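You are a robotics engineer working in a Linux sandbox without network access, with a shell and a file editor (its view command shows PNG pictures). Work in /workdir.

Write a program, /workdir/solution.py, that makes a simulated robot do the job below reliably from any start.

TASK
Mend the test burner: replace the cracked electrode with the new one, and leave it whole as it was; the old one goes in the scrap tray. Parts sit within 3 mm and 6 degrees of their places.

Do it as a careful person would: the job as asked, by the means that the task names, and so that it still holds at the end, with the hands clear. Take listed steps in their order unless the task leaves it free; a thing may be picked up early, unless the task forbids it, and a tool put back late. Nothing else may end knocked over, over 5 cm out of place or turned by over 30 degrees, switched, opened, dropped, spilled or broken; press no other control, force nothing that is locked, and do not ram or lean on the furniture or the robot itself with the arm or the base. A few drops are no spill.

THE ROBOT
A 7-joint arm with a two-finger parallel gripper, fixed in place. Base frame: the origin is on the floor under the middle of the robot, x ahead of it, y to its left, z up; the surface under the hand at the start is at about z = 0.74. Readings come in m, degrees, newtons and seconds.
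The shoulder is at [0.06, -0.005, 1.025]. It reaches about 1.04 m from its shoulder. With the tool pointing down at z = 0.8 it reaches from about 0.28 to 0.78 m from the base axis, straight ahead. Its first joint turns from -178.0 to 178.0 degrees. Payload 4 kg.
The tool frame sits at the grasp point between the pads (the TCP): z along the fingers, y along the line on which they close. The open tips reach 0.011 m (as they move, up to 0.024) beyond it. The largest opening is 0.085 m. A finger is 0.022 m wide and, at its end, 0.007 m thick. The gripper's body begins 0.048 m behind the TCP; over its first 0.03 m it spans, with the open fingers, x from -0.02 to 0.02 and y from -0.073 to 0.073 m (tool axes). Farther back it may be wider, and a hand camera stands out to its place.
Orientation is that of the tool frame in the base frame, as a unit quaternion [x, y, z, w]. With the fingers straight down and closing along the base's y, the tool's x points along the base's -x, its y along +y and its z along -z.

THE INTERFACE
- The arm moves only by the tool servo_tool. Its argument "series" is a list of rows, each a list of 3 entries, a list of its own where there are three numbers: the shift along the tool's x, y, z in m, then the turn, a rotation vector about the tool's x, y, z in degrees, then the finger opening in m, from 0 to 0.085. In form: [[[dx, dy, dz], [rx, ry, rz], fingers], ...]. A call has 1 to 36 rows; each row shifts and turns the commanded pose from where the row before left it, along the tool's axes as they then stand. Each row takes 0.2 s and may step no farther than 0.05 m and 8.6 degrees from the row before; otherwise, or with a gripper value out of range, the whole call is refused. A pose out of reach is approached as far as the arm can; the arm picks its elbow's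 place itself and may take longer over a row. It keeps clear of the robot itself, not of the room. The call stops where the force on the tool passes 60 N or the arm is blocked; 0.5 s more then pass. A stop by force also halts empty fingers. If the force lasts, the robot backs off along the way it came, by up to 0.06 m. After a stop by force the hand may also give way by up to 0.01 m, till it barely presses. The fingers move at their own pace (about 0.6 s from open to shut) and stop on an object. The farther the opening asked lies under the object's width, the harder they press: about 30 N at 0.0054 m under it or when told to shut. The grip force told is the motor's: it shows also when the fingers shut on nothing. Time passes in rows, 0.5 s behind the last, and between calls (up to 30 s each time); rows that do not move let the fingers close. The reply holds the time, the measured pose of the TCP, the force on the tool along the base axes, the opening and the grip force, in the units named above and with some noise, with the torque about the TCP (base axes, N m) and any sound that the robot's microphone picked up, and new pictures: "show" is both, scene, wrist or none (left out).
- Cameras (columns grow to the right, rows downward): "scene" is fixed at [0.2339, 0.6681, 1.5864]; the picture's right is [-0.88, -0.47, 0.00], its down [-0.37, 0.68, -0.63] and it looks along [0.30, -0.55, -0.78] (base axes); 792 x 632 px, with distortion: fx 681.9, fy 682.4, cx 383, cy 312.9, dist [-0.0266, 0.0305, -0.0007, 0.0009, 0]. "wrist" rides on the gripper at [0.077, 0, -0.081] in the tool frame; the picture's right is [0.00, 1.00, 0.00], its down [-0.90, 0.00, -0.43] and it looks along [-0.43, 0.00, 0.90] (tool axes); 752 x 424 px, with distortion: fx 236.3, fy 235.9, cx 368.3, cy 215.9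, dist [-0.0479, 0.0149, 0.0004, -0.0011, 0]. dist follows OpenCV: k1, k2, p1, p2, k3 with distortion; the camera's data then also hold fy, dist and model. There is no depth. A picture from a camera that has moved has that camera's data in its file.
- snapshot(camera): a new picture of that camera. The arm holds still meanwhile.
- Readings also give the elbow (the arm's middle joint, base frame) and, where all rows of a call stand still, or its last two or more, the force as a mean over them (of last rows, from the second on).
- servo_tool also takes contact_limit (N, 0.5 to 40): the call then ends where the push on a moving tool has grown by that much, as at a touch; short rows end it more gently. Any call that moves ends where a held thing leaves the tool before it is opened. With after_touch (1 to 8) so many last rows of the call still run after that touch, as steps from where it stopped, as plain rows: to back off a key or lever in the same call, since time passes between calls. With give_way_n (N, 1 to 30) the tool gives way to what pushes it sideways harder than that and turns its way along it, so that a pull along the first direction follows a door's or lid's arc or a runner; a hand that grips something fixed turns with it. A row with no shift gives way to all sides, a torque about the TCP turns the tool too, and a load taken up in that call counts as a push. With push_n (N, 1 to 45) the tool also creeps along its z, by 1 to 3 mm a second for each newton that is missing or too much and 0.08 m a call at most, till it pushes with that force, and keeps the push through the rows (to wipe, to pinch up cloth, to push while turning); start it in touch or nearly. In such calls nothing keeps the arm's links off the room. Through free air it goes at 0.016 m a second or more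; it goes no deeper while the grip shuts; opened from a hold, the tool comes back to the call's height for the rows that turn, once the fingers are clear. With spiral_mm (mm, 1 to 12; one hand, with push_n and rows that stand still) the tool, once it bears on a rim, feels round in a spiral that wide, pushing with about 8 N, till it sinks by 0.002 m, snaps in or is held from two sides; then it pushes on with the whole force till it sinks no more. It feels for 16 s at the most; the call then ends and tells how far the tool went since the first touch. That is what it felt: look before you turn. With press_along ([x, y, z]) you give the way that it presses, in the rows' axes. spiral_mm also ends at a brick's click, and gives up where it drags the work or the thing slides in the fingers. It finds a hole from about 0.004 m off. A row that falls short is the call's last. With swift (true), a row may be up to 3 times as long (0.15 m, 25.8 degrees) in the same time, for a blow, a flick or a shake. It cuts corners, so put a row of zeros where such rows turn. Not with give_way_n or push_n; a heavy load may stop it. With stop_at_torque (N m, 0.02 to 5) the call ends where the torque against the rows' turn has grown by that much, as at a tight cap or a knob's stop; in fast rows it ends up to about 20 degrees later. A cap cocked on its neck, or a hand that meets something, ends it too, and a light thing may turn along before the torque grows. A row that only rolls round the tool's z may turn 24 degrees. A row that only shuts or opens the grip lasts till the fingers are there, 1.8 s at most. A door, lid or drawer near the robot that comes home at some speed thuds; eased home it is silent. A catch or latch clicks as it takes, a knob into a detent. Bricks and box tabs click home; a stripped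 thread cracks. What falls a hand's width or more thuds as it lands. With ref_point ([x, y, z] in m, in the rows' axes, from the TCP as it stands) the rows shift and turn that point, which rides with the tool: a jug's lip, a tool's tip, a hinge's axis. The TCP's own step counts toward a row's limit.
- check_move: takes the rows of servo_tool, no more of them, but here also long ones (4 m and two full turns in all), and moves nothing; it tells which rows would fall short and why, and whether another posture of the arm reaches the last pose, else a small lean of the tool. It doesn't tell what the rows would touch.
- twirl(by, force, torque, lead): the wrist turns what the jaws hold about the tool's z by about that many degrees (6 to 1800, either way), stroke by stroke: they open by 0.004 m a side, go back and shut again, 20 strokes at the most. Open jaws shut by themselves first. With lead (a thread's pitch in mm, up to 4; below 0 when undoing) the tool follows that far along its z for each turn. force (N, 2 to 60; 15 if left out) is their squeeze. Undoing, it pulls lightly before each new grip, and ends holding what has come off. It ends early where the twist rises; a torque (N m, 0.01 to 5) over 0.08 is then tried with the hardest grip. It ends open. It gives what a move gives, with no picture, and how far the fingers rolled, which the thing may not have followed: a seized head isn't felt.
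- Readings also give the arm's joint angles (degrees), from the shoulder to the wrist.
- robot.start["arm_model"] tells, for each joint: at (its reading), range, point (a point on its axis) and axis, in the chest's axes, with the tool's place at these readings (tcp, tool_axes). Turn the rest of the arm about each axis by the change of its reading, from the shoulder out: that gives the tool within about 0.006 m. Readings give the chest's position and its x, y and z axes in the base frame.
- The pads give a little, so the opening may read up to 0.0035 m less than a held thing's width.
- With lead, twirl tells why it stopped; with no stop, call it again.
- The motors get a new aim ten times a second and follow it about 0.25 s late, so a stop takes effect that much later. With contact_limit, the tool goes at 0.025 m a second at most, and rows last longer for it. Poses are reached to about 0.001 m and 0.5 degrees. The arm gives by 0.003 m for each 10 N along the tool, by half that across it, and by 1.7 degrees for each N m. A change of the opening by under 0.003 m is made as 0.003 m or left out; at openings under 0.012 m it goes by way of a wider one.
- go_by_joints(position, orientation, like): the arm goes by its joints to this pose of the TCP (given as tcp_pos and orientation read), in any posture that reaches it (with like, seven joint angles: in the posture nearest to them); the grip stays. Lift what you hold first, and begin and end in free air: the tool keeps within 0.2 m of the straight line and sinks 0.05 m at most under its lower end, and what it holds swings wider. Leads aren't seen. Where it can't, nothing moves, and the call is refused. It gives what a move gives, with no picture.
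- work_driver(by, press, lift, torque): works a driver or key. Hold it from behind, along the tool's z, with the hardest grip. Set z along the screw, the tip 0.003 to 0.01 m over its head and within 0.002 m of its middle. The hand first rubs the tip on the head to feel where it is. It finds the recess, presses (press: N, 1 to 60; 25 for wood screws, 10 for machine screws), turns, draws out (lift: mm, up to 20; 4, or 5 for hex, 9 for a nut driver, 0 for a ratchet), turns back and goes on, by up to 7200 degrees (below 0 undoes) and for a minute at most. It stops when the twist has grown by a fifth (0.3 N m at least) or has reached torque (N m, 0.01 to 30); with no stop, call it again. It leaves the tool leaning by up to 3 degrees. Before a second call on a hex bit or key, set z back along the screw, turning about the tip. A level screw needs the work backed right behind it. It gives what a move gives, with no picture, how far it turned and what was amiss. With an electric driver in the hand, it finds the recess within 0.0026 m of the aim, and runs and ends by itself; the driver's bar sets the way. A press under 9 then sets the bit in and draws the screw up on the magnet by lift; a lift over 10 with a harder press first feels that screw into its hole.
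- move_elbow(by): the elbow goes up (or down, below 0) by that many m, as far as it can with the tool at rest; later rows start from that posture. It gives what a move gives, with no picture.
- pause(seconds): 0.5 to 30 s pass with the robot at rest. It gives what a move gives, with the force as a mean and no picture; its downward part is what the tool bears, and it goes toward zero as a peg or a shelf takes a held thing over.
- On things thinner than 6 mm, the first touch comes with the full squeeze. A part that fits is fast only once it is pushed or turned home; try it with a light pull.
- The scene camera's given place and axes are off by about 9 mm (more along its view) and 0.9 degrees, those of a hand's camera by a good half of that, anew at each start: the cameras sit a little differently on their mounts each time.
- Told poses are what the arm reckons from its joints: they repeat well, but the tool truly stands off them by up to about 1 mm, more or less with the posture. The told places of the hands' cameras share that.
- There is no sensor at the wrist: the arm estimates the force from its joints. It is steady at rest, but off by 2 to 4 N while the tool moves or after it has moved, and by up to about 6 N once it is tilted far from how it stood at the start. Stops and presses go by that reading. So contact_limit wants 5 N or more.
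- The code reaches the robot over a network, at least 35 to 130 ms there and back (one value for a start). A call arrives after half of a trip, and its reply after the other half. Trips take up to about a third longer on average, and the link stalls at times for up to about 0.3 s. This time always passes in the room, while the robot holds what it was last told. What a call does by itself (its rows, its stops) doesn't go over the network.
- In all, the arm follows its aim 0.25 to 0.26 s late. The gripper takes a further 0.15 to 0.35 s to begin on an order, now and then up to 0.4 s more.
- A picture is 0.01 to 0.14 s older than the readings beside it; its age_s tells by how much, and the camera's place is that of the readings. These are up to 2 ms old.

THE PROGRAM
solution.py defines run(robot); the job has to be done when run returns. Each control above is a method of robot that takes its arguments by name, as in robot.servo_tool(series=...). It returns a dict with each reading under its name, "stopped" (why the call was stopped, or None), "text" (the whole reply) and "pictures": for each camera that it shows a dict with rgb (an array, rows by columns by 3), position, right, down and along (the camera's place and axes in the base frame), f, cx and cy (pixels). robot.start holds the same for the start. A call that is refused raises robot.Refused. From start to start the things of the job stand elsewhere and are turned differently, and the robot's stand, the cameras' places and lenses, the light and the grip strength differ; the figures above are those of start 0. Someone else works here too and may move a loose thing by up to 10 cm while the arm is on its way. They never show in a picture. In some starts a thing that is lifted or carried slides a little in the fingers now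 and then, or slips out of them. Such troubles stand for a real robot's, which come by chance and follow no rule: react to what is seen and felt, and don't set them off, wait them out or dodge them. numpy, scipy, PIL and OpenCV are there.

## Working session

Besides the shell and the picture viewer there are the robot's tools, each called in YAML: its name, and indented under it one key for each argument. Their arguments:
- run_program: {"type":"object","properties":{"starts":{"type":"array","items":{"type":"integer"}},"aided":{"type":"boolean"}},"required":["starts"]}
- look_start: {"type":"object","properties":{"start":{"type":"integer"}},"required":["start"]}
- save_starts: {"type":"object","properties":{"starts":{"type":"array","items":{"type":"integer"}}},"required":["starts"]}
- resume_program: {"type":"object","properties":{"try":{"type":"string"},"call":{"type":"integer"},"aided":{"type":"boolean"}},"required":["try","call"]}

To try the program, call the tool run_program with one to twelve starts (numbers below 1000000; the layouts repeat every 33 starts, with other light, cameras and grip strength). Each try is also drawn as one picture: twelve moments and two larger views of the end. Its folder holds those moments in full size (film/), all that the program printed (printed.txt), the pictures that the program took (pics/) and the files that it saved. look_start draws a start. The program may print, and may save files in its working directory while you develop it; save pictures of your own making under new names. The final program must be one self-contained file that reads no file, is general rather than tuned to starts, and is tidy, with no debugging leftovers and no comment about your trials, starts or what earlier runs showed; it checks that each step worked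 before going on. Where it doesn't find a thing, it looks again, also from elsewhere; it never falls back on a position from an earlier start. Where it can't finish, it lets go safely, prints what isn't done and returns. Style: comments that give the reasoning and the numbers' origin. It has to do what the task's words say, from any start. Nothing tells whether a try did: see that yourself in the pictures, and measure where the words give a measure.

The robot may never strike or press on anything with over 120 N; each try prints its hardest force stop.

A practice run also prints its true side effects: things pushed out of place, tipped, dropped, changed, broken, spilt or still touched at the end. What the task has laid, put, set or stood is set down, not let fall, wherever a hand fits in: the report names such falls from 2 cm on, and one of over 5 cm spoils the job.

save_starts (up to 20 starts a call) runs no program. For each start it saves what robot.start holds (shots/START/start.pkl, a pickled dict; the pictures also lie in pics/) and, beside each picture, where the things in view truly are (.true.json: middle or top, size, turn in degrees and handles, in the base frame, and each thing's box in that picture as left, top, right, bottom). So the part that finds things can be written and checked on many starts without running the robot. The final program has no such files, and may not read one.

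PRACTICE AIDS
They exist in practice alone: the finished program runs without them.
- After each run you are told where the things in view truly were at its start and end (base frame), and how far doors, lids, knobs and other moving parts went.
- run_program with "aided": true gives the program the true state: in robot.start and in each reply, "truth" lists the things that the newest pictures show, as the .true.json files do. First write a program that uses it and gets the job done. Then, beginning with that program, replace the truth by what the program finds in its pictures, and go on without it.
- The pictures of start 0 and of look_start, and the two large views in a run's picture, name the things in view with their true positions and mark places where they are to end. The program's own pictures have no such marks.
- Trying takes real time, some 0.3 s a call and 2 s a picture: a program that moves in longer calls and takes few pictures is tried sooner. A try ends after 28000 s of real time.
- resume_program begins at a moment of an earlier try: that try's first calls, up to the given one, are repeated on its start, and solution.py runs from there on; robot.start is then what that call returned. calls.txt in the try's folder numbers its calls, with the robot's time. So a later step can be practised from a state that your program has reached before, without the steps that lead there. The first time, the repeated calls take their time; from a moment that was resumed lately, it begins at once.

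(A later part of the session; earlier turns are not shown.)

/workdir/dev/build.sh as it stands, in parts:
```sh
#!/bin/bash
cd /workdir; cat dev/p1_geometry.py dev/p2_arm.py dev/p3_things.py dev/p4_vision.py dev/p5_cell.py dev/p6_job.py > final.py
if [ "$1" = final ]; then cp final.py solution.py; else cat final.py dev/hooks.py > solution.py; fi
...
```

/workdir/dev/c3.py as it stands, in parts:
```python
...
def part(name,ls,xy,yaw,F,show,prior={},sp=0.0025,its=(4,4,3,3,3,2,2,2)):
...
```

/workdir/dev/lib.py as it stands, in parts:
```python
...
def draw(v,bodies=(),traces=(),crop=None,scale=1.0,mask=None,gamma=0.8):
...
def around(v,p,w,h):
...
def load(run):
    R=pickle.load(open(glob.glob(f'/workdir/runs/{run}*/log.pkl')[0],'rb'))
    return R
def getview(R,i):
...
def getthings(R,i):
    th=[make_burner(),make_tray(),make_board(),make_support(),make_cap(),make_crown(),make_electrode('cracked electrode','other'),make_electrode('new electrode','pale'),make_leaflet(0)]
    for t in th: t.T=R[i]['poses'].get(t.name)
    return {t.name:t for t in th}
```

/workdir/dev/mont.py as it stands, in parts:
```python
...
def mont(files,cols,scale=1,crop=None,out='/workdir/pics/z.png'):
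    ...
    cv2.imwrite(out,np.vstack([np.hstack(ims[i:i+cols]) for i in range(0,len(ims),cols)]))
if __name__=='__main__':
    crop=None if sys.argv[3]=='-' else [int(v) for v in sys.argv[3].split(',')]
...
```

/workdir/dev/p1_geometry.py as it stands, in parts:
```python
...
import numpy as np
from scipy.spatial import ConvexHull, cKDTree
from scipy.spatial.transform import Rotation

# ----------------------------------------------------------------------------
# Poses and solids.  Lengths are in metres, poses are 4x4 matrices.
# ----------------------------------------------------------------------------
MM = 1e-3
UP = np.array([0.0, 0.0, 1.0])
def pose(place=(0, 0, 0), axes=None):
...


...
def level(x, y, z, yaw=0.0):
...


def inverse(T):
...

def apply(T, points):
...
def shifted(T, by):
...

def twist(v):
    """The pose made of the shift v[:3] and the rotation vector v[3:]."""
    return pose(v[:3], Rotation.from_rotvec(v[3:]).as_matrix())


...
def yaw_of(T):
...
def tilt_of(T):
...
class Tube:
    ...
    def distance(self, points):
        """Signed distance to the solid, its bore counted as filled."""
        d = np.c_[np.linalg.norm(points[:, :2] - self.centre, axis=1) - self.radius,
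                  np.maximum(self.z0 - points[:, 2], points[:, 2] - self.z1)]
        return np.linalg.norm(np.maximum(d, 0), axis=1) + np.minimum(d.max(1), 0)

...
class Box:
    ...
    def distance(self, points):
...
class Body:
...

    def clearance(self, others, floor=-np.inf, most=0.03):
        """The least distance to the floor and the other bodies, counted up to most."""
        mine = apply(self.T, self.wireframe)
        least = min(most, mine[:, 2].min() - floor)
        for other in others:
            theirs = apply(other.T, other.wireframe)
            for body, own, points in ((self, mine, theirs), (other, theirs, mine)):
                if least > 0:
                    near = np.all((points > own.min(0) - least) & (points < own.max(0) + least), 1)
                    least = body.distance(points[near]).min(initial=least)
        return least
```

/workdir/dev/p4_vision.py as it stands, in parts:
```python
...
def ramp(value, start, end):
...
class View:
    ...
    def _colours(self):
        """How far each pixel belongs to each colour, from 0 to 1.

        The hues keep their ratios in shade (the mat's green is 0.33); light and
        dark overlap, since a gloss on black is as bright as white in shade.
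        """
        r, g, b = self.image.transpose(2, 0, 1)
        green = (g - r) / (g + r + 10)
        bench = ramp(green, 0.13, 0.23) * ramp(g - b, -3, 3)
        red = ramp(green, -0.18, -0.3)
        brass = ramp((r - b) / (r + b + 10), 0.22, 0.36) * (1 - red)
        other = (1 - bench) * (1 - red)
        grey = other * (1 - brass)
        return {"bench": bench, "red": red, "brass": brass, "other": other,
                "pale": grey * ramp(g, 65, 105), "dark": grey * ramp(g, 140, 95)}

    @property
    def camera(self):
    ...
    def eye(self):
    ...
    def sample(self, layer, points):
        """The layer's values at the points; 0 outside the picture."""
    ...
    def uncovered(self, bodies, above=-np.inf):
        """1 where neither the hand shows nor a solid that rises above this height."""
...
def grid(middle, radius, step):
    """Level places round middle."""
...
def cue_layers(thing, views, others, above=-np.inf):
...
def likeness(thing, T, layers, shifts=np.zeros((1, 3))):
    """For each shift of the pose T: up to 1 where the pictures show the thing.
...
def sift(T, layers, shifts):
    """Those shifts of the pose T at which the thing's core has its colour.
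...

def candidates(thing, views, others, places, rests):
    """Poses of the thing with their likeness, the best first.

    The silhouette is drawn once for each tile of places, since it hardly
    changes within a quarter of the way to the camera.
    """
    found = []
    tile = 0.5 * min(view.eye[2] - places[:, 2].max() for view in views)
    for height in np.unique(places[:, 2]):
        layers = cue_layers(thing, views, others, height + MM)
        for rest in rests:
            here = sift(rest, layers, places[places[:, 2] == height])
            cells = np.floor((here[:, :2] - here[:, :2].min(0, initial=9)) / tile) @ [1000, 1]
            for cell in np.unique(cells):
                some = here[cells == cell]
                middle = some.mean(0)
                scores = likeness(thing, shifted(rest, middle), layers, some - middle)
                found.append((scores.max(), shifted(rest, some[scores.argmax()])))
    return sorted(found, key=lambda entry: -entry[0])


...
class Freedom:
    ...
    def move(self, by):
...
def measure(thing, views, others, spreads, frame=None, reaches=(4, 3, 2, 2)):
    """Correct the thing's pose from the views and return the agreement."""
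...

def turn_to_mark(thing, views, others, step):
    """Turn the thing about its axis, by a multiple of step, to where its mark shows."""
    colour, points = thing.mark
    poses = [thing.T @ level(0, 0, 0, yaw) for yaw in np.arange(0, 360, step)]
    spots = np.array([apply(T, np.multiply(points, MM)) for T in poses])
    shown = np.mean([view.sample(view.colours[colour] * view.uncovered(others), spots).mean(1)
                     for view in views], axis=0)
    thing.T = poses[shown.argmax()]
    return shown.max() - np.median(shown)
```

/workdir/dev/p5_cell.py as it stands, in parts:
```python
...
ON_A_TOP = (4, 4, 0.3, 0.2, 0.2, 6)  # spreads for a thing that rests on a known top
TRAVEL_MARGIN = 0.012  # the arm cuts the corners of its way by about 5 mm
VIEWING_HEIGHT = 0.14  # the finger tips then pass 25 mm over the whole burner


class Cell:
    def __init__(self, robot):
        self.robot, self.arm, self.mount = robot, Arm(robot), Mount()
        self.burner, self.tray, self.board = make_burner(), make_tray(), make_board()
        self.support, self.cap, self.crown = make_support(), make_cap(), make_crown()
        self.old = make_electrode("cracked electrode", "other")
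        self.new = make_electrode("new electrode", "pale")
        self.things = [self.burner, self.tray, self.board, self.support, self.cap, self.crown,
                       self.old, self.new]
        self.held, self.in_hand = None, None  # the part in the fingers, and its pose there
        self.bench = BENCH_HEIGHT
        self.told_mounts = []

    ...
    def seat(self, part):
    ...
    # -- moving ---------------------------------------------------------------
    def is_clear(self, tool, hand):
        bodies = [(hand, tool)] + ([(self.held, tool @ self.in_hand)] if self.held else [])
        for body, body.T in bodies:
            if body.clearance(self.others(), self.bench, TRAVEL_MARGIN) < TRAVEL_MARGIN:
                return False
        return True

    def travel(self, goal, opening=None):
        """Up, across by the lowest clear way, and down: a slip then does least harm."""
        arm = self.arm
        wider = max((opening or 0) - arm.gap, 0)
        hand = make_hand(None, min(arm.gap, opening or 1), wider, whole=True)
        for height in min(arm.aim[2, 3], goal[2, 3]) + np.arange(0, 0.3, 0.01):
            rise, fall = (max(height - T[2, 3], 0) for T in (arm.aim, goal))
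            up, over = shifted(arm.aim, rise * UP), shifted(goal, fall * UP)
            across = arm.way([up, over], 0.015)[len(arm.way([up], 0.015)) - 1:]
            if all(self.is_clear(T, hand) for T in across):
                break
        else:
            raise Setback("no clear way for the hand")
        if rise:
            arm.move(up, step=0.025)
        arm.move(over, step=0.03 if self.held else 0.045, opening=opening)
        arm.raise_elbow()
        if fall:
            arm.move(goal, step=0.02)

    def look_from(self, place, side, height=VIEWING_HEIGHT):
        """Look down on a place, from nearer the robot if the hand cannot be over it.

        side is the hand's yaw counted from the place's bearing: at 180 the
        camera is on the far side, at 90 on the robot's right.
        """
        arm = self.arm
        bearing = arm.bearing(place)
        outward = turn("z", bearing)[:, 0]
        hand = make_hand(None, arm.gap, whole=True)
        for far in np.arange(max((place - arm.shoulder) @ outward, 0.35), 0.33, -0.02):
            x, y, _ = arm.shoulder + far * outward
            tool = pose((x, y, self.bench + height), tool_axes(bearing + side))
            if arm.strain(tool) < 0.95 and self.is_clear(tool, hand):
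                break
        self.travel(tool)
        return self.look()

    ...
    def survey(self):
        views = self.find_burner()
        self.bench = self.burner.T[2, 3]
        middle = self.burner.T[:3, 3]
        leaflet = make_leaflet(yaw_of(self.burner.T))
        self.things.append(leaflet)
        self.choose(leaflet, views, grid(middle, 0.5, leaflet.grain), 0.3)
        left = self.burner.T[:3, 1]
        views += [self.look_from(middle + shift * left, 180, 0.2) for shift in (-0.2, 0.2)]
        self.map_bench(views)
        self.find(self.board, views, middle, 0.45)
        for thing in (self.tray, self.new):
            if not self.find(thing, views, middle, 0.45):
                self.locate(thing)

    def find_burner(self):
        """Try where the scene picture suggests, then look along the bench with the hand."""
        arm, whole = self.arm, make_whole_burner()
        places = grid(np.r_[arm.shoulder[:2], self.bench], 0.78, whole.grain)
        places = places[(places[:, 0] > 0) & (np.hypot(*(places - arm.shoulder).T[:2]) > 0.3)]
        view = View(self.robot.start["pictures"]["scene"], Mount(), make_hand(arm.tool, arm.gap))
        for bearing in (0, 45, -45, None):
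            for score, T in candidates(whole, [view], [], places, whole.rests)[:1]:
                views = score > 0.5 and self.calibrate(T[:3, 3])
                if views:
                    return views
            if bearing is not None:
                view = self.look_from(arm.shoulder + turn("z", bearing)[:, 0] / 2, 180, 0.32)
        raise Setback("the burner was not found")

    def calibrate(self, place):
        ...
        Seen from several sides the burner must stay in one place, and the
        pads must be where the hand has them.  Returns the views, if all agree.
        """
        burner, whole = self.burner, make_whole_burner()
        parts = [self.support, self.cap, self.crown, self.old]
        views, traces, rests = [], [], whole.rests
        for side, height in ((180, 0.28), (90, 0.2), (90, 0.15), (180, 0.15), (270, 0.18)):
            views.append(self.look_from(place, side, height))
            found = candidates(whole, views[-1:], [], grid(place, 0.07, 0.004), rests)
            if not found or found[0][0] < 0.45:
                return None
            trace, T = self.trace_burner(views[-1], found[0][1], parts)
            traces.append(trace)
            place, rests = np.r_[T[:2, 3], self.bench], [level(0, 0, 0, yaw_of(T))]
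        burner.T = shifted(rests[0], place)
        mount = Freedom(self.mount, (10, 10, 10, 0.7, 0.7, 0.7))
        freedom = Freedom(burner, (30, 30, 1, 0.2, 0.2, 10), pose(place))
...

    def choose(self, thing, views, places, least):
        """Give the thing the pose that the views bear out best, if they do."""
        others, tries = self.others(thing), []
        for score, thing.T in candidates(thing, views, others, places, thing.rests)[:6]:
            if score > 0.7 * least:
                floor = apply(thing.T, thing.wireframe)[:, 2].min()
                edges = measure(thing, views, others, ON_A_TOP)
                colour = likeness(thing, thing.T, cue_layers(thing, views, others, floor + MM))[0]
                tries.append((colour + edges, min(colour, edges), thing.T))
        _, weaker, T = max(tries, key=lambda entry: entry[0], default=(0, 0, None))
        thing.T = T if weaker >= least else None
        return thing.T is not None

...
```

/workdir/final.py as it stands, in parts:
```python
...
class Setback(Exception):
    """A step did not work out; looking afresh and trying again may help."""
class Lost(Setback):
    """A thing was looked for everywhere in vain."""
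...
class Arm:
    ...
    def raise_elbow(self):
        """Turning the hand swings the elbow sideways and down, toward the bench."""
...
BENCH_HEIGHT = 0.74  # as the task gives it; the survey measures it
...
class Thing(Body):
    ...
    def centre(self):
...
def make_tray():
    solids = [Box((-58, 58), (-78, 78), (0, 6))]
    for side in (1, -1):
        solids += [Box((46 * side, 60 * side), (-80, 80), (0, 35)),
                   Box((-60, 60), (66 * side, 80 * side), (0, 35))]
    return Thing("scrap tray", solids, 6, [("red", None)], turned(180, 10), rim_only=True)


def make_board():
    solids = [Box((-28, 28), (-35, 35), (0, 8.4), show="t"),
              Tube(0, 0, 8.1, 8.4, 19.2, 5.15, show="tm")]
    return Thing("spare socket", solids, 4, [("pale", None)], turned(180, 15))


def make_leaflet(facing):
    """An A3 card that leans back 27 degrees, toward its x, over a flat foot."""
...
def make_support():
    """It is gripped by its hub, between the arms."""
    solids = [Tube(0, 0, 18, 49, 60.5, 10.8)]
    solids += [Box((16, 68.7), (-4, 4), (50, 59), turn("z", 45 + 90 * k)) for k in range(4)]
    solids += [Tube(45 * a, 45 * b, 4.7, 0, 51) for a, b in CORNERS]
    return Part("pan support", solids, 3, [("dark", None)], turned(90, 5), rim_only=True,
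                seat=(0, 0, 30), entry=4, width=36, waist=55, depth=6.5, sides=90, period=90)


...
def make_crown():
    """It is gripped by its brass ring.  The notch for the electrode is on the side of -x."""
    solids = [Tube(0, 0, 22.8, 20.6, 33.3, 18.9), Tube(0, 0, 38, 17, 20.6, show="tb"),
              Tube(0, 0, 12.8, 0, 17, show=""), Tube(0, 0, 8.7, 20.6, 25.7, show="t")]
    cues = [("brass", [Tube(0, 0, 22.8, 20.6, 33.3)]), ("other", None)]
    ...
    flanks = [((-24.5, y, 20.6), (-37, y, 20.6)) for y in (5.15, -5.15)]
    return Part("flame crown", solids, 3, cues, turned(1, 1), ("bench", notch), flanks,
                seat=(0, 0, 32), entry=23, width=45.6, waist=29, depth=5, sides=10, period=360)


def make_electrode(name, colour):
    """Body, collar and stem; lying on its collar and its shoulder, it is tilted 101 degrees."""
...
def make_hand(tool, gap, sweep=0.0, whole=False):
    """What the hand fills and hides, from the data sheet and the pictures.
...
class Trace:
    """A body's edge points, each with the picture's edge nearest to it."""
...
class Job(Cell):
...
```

View /workdir/pics/z.png

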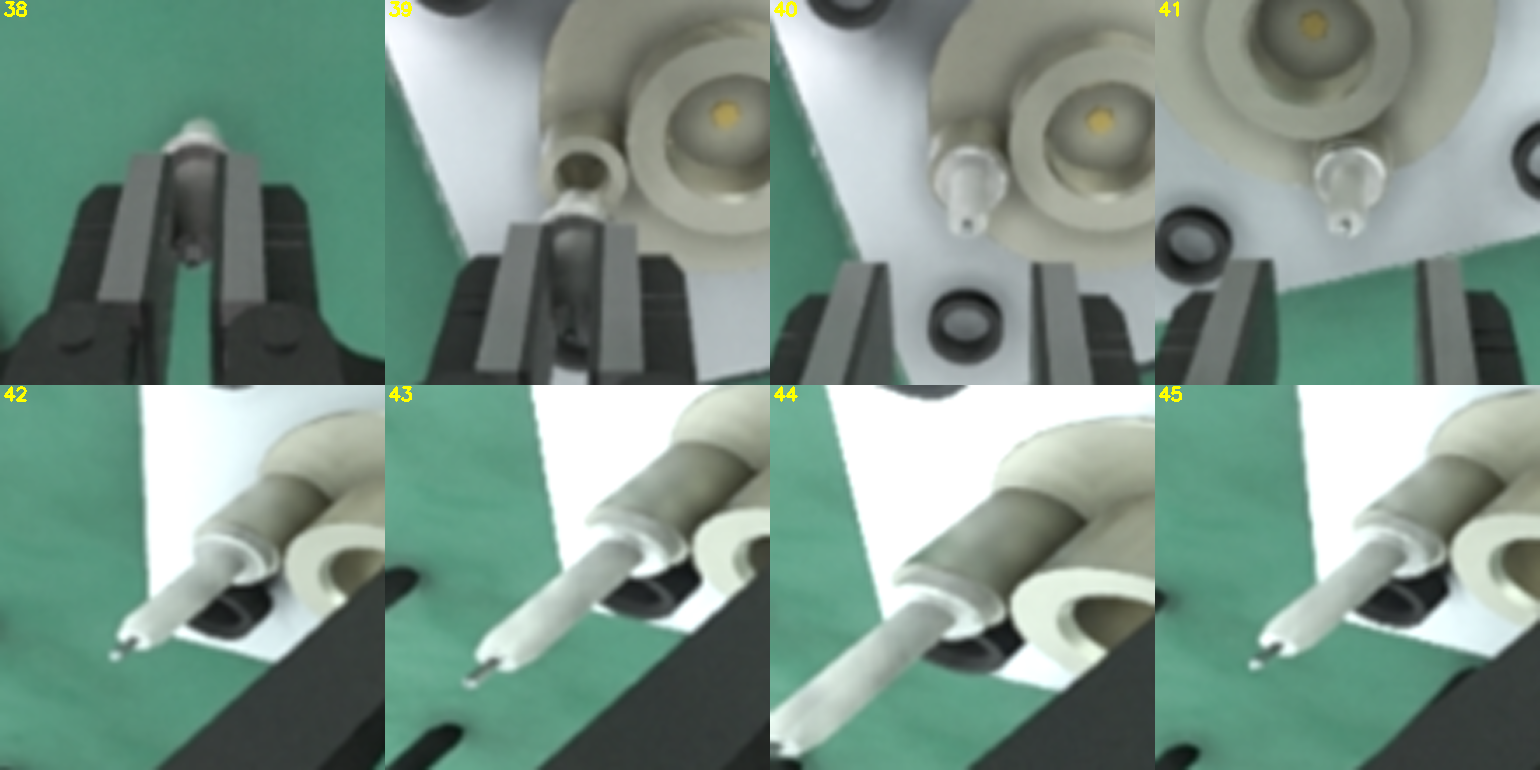

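```bash
cd /workdir/dev; python3 - <<'E'
def sub(f,a,b):
    s=open(f).read(); assert s.count(a)==1,(f,a,s.count(a)); open(f,'w').write(s.replace(a,b))
def between(f,a,b,new):
    s=open(f).read(); i=s.index(a); j=s.index(b,i) if b else len(s); open(f,'w').write(s[:i]+new+s[j:])
sub('lib.py',"glob.glob(f'/workdir/runs/{run}*/log.pkl')[0]","sorted(glob.glob(f'/workdir/runs/{run}*/log.pkl'),key=len)[0]")
# geometry
sub('p1_geometry.py','''        """Signed distance to the solid, its bore counted as filled."""
        d = np.c_[np.linalg.norm(points[:, :2] - self.centre, axis=1) - self.radius,
''','''        """Signed distance to the solid."""
        r = np.linalg.norm(points[:, :2] - self.centre, axis=1)
        d = np.c_[np.maximum(r - self.radius, self.bore - r if self.bore else -1),
''')
between('p1_geometry.py','    def clearance(',None,'''    def clearance(self, others, floor=-np.inf, most=0.03, enough=0.0):
        """The least distance to the floor and the other bodies, between enough and most."""
        mine = apply(self.T, self.wireframe)
        least = min(most, mine[:, 2].min() - floor)
        for other in others:
            theirs = apply(other.T, other.wireframe)
            for body, own, points in ((self, mine, theirs), (other, theirs, mine)):
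                near = np.all((points > own.min(0) - most) & (points < own.max(0) + most), 1)
                if least > enough and near.any():
                    least = body.distance(points[near]).min(initial=least)
        return least
''')
sub('p1_geometry.py','''def twist(v):''','''def at_height(T, z):
    return pose((T[0, 3], T[1, 3], z), T[:3, :3])


def twist(v):''')
sub('p1_geometry.py','from scipy.spatial import Conv','from scipy.ndimage import maximum_filter1d\nfrom scipy.spatial import Conv')
# vision
sub('p4_vision.py','''        brass = ramp((r - b) / (r + b + 10), 0.22, 0.36) * (1 - red)
''','''        warmth = (r - b) / (r + b + 10) * (1 - red)
        brass = ramp(warmth, 0.22, 0.36)
''')
sub('p4_vision.py','''"brass": brass, "other": other,
                "pale"''','''"other": other,
                "brass": brass, "brown": ramp(warmth, 0.1, 0.22),
                "pale"''')
between('p4_vision.py','def candidates(','# ----------------------------------------------------------------------------\n# Measuring a pose finely','''def candidates(thing, layers, places, rests):
    """Poses of the thing with their likeness, the best first.

    The silhouette is drawn once for each tile of places, since it hardly
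    changes within a quarter of the way to the camera.
    """
    found = []
    tile = 0.5 * min(view.eye[2] - places[:, 2].mean() for view, _, _ in layers)
    for rest in rests:
        here = sift(rest, layers, places)
        cells = np.floor((here[:, :2] - here[:, :2].min(0, initial=9)) / tile) @ [1000, 1]
        for cell in np.unique(cells):
            some = here[cells == cell]
            middle = some.mean(0)
            scores = likeness(thing, shifted(rest, middle), layers, some - middle)
            found.append((scores.max(), shifted(rest, some[scores.argmax()])))
    return best_first(found)


def best_first(entries):
    return sorted(entries, key=lambda entry: -entry[0])


def climb(thing, layers, T):
    """Tilt, turn and shift the pose T in ever finer steps while its likeness grows."""
    cube = np.array(list(itertools.product(range(-2, 3), repeat=3))) * thing.grain
    for step, shifts in ((20, cube), (10, cube / 2), (4, cube / 3)):
        best = -1
        for _ in range(5):
            pivot, tries = pose(apply(T, thing.middle)), []
            for by in np.vstack([np.eye(3), -np.eye(3), 0 * UP]):
                other = pivot @ twist(np.r_[0, 0, 0, np.radians(step) * by]) @ inverse(pivot) @ T
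                scores = likeness(thing, other, layers, shifts)
                tries.append((scores.max(), shifted(other, shifts[scores.argmax()])))
            if best_first(tries)[0][0] <= best:
                break
            best, T = best_first(tries)[0]
    return best, T


''')
# cell
sub('p5_cell.py','make_electrode("cracked electrode", "other")','make_electrode("cracked electrode", "brown")')
sub('p5_cell.py','''TRAVEL_MARGIN = 0.012  # the arm cuts the corners of its way by about 5 mm
''','''ASKEW = (4, 4, 4, 6, 6, 6)
''')
between('p5_cell.py','    def is_clear(','    def look_from(','''    def is_clear(self, tool, hand):
        """The arm cuts corners by about 5 mm, and by 2 mm at the slower pace of carrying."""
        margin = 7 * MM if self.held else 12 * MM
        bodies = [(hand, tool)] + ([(self.held, tool @ self.in_hand)] if self.held else [])
        for body, body.T in bodies:
            if body.clearance(self.others(), self.bench, margin, 0.99 * margin) < margin:
                return False
        return True

    def travel(self, goal, opening=None):
        """Go straight across, over what is in the way, and down to the goal.

        A part is carried close over whatever lies under it, so that it would
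        not fall far.
        """
        arm = self.arm
        wider = max((opening or 0) - arm.gap, 0)
        hand = make_hand(None, min(arm.gap, opening or 1), wider, whole=True)
        lowest = (min if self.held else max)(arm.aim[2, 3], goal[2, 3])
        heights = lowest + np.arange(0, 0.3, 0.003 if self.held else 0.015)
        way, levels, k = arm.way([goal], 0.006), [], 0
        for T in way:
            while not self.is_clear(at_height(T, heights[k]), hand):
                k += 1
                if k == len(heights):
                    raise Setback("no clear way for the hand")
            while k > 0 and self.is_clear(at_height(T, heights[k - 1]), hand):
                k -= 1
            levels.append(k)
        levels = maximum_filter1d(levels, 3 if self.held else 2 * len(levels) + 1)
        steps = np.r_[True, np.diff(levels) != 0, True]
        corners = [at_height(way[k], heights[levels[k]])
                   for k in np.flatnonzero(steps[:-1] | steps[1:])]
        arm.move(*corners, step=0.015 if self.held else 0.04, opening=opening)
        arm.raise_elbow()
        if corners[-1][2, 3] > goal[2, 3] + 1e-6:
            arm.move(goal, step=0.015)

''')
sub('p5_cell.py','''        self.choose(leaflet, views, grid(middle, 0.5, leaflet.grain), 0.3)
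''','''        self.choose(leaflet, views, self.level_poses(leaflet, views, grid(middle, 0.5, 0.012)),
                    ON_A_TOP, 0.45)
''')
sub('p5_cell.py','''            for score, T in candidates(whole, [view], [], places, whole.rests)[:1]:''','''            layers = cue_layers(whole, [view], [])
            for score, T in candidates(whole, layers, places, whole.rests)[:1]:''')
sub('p5_cell.py','''            found = candidates(whole, views[-1:], [], grid(place, 0.07, 0.004), rests)''','''            layers = cue_layers(whole, views[-1:], [])
            found = candidates(whole, layers, grid(place, 0.07, 0.004), rests)''')
between('p5_cell.py','    def choose(',None,'''    def level_poses(self, thing, views, places):
        """The likeliest poses in which the thing would rest on a top."""
        found = []
        for height in np.unique(places[:, 2]):
            layers = cue_layers(thing, views, self.others(thing), height + MM)
            found += candidates(thing, layers, places[places[:, 2] == height], thing.rests)
        return [T for score, T in best_first(found)[:6] if score > 0.25]

    def askew_poses(self, thing, views, places):
        """The likeliest poses at any height and tilt, as on an edge or on another part."""
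        layers = cue_layers(thing, views, [])
        places = np.vstack([places + rise * UP for rise in np.arange(0, 0.045, 2 * thing.grain)])
        found = [climb(thing, layers, T)
                 for _, T in candidates(thing, layers, places, thing.rests)[:6]]
        return [T for score, T in found if score > 0.25]

    def choose(self, thing, views, poses, spreads, least):
        """Give the thing the pose that the views bear out best, if they do so well enough.

        A part has to touch something, and must not be inside anything.
        """
        others, tries, before = self.others(thing), [], thing.T
        layers = cue_layers(thing, views, [])
        for thing.T in poses:
            edges = measure(thing, views, others, spreads)
            colour = likeness(thing, thing.T, layers)[0]
            gap = thing.clearance(others, self.bench, 4 * MM, -4 * MM)
            if edges >= least and colour > 0.2 and abs(gap) < 3.5 * MM:
                tries.append((edges + colour, thing.T))
        thing.T = best_first(tries)[0][1] if tries else before
        return bool(tries)

    def find(self, thing, views, middle, radius, fallen=False):
        """Right poses bear out 70 % of the edges and more, wrong ones hardly 60 %."""
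        places = self.places(thing, middle, radius)
        poses = self.level_poses(thing, views, places)
        found = self.choose(thing, views, poses, ON_A_TOP, 0.68)
        if fallen and not (found and thing.T[2, 3] < self.bench + MM):
            poses += [self.seat(thing)] + self.askew_poses(thing, views, places)
            found = self.choose(thing, views, poses, ASKEW, 0.62)
        if found and thing.mark:
            self.read_mark(thing, views)
        return found

    def read_mark(self, thing, views):
        if turn_to_mark(thing, views, self.others(thing), 2):
            measure(thing, views, self.others(thing), (1, 1, 0, 0, 0, 3))

    def locate(self, thing):
        """Look for a thing where it was last, then all round the burner."""
        spots = [] if thing.T is None else [thing.centre()] * 2
        spots += [apply(self.burner.T, (u, v, 0)) for u, v in SEARCH_SPOTS]
        thing.T = None
        for k, spot in enumerate(spots):
            sides = (120, 240) if k % 2 == 0 else (200, 90)
            views = [self.look_from(spot, side) for side in sides]
            if self.find(thing, views, spot, 0.2, isinstance(thing, Part)):
                return
        raise Lost(f"the {thing.name} was not found")

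    def keep_track(self, view):
        """Follow what stood on the bench and is plainly no longer there: someone has moved it."""
        for thing in self.others(self.burner, self.leaflet):
            layers = cue_layers(thing, [view], self.others(thing) + [self.held] * bool(self.held))
            in_sight = view.sample(layers[0][2], apply(thing.T, thing.wireframe))[:, 1].mean()
            if (in_sight > 0.6 and thing.T[2, 3] < self.bench + 3 * MM
                    and likeness(thing, thing.T, layers)[0] < 0.25):
                self.find(thing, [view], thing.centre(), 0.13)
''')
sub('p5_cell.py','''        leaflet = make_leaflet(yaw_of(self.burner.T))
''','''        leaflet = self.leaflet = make_leaflet(yaw_of(self.burner.T))
''')
sub('p5_cell.py','''

class Cell:''','''SEARCH_SPOTS = [(0, 0), (-0.1, -0.2), (0.12, -0.25), (-0.1, 0.2), (0.12, 0.25), (0, -0.45),
                (0, 0.45)]  # from the burner; each pair of pictures covers 0.2 m round its spot


class Cell:''')
sub('p5_cell.py','''        self.bench = BENCH_HEIGHT
''','''        self.leaflet, self.bench = None, BENCH_HEIGHT
''')
between('p4_vision.py','def turn_to_mark(',None,'''def turn_to_mark(thing, views, others, step):
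    """Turn the thing about its axis, by a multiple of step, to where its mark shows, if it does."""
    colour, points = thing.mark
    poses = [thing.T @ level(0, 0, 0, yaw) for yaw in np.arange(0, 360, step)]
    spots = np.array([apply(T, np.multiply(points, MM)) for T in poses])
    shown = np.max([view.sample(view.colours[colour] * view.uncovered(others), spots).mean(1)
                    for view in views], axis=0)
    plain = shown.max() - np.median(shown) > 0.2
    if plain:
        thing.T = poses[shown.argmax()]
    return plain
''')
E
sed -i 's/self.things.append(leaflet)/self.things.append(leaflet)/' p5_cell.py
cat > t8.py <<'E'
from lib import *
def mkcell(R,i):
    c=Job.__new__(Job); th=getthings(R,i); th['cracked electrode']=make_electrode('cracked electrode','brown'); th['cracked electrode'].T=R[i]['poses']['cracked electrode']
    c.burner,c.tray,c.board,c.support,c.cap,c.crown,c.old,c.new,c.leaflet=[th[n] for n in ('burner','scrap tray','spare socket','pan support','cap','flame crown','cracked electrode','new electrode','leaflet')]
    c.things=list(th.values()); c.held=None; c.bench=c.burner.T[2,3]
    c.extent=np.array([[1,0,-9.]]); return c
if __name__=='__main__':
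  R=load('011')
  for ii in ([25,26],[27,28],[29,30]):
    c=mkcell(R,ii[0]); V=[getview(R,i) for i in ii]; t=c.crown; t.T=None; t0=time.time()
    ok=c.find(t,V,np.array([.5,.15,.74]),0.2,True)
    print(ok,time.time()-t0); 
    if ok: print(t.centre()*1000,tilt_of(t.T),measure(t,V,c.others(t),ASKEW),t.clearance(c.others(t),c.bench,.01,-.01))
E
python3 t8.py
```

```text
False 6.581773996353149
True 7.395111560821533
[544.06 116.37 788.46] 9.29113987730994 0.7394366197183099 -0.00010836651845599898
False 5.868470191955566
```

```bash
cd /workdir/dev; cat > t9.py <<'E'
from t8 import *
R=load('011'); ims=[]
for ii in ([25,26],[27,28],[29,30]):
    c=mkcell(R,ii[0]); V=[getview(R,i) for i in ii]; t=c.crown; t.T=None
    places=c.places(t,np.array([.5,.15,.74]),0.2); o=c.others(t); L=cue_layers(t,V,[])
    best=None
    for kind,P in (('lev',c.level_poses(t,V,places)),('ask',c.askew_poses(t,V,places))):
        for t.T in P:
            c0=t.centre()*1000; tl=tilt_of(t.T); l0=likeness(t,t.T,L)[0]
            e=measure(t,V,o,ASKEW); print(kind,c0,round(tl),f'{l0:.2f} ->',t.centre()*1000,round(tilt_of(t.T)),f'e={e:.2f} c={likeness(t,t.T,L)[0]:.2f} gap={1000*t.clearance(o,c.bench,.01,-.01):.1f}')
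            if best is None or e>best[0]: best=(e,t.T)
    t.T=best[1]
    for v in V: ims.append(draw(v,traces=[Trace(v,t,o+[v.hand],2)],crop=around(v,t.centre(),150,130),scale=3.3))
    print()
mont(ims,3)
E
python3 t9.py
```

```text
ask [698.5  173.   781.68] 30 0.35 -> [698.27 174.27 783.65] 35 e=0.36 c=0.34 gap=-1.5
ask [545.   112.5  786.68] 20 0.47 -> [543.73 113.24 787.53] 20 e=0.41 c=0.45 gap=-2.5
ask [692.   109.5  774.18] 30 0.41 -> [690.97 108.12 776.55] 34 e=0.28 c=0.32 gap=-1.4
ask [692.   109.5  774.18] 30 0.41 -> [690.97 108.12 776.55] 34 e=0.28 c=0.32 gap=-1.4
ask [490.   194.5  767.68] 40 0.33 -> [491.07 193.41 769.09] 42 e=0.32 c=0.29 gap=-10.9

lev [545.   117.   786.68] 0 0.47 -> [544.09 116.61 787.09] 6 e=0.56 c=0.56 gap=-0.8
ask [547.   113.   783.68] 11 0.60 -> [544.06 116.37 788.46] 9 e=0.67 c=0.58 gap=-0.1
ask [576.5  -51.   736.58] 20 0.54 -> [578.21 -50.28 736.53] 20 e=0.34 c=0.41 gap=-23.5
ask [512.   162.   840.18] 0 0.32 -> [511.79 162.02 840.32] 0 e=0.21 c=0.31 gap=10.0
ask [553.5  102.5  782.68] 46 0.52 -> [552.92 103.29 783.25] 46 e=0.28 c=0.49 gap=-9.4
ask [554.5  104.5  783.68] 47 0.52 -> [556.16 103.2  780.76] 46 e=0.26 c=0.50 gap=-9.9
ask [701.5  132.5  766.18] 52 0.32 -> [702.   132.85 766.11] 51 e=0.49 c=0.30 gap=-3.2

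ask [570.   -46.5  755.58] 42 0.46 -> [569.95 -47.64 755.24] 42 e=0.29 c=0.45 gap=-9.8
ask [546.5  116.   788.68] 12 0.45 -> [545.43 115.88 787.35] 6 e=0.54 c=0.43 gap=-0.5
ask [580.   -31.   768.58] 28 0.37 -> [580.07 -32.25 764.97] 28 e=0.27 c=0.35 gap=-4.2
ask [590.   309.   804.68] 0 0.31 -> [586.75 312.2  806.97] 10 e=0.55 c=-0.03 gap=10.0
```

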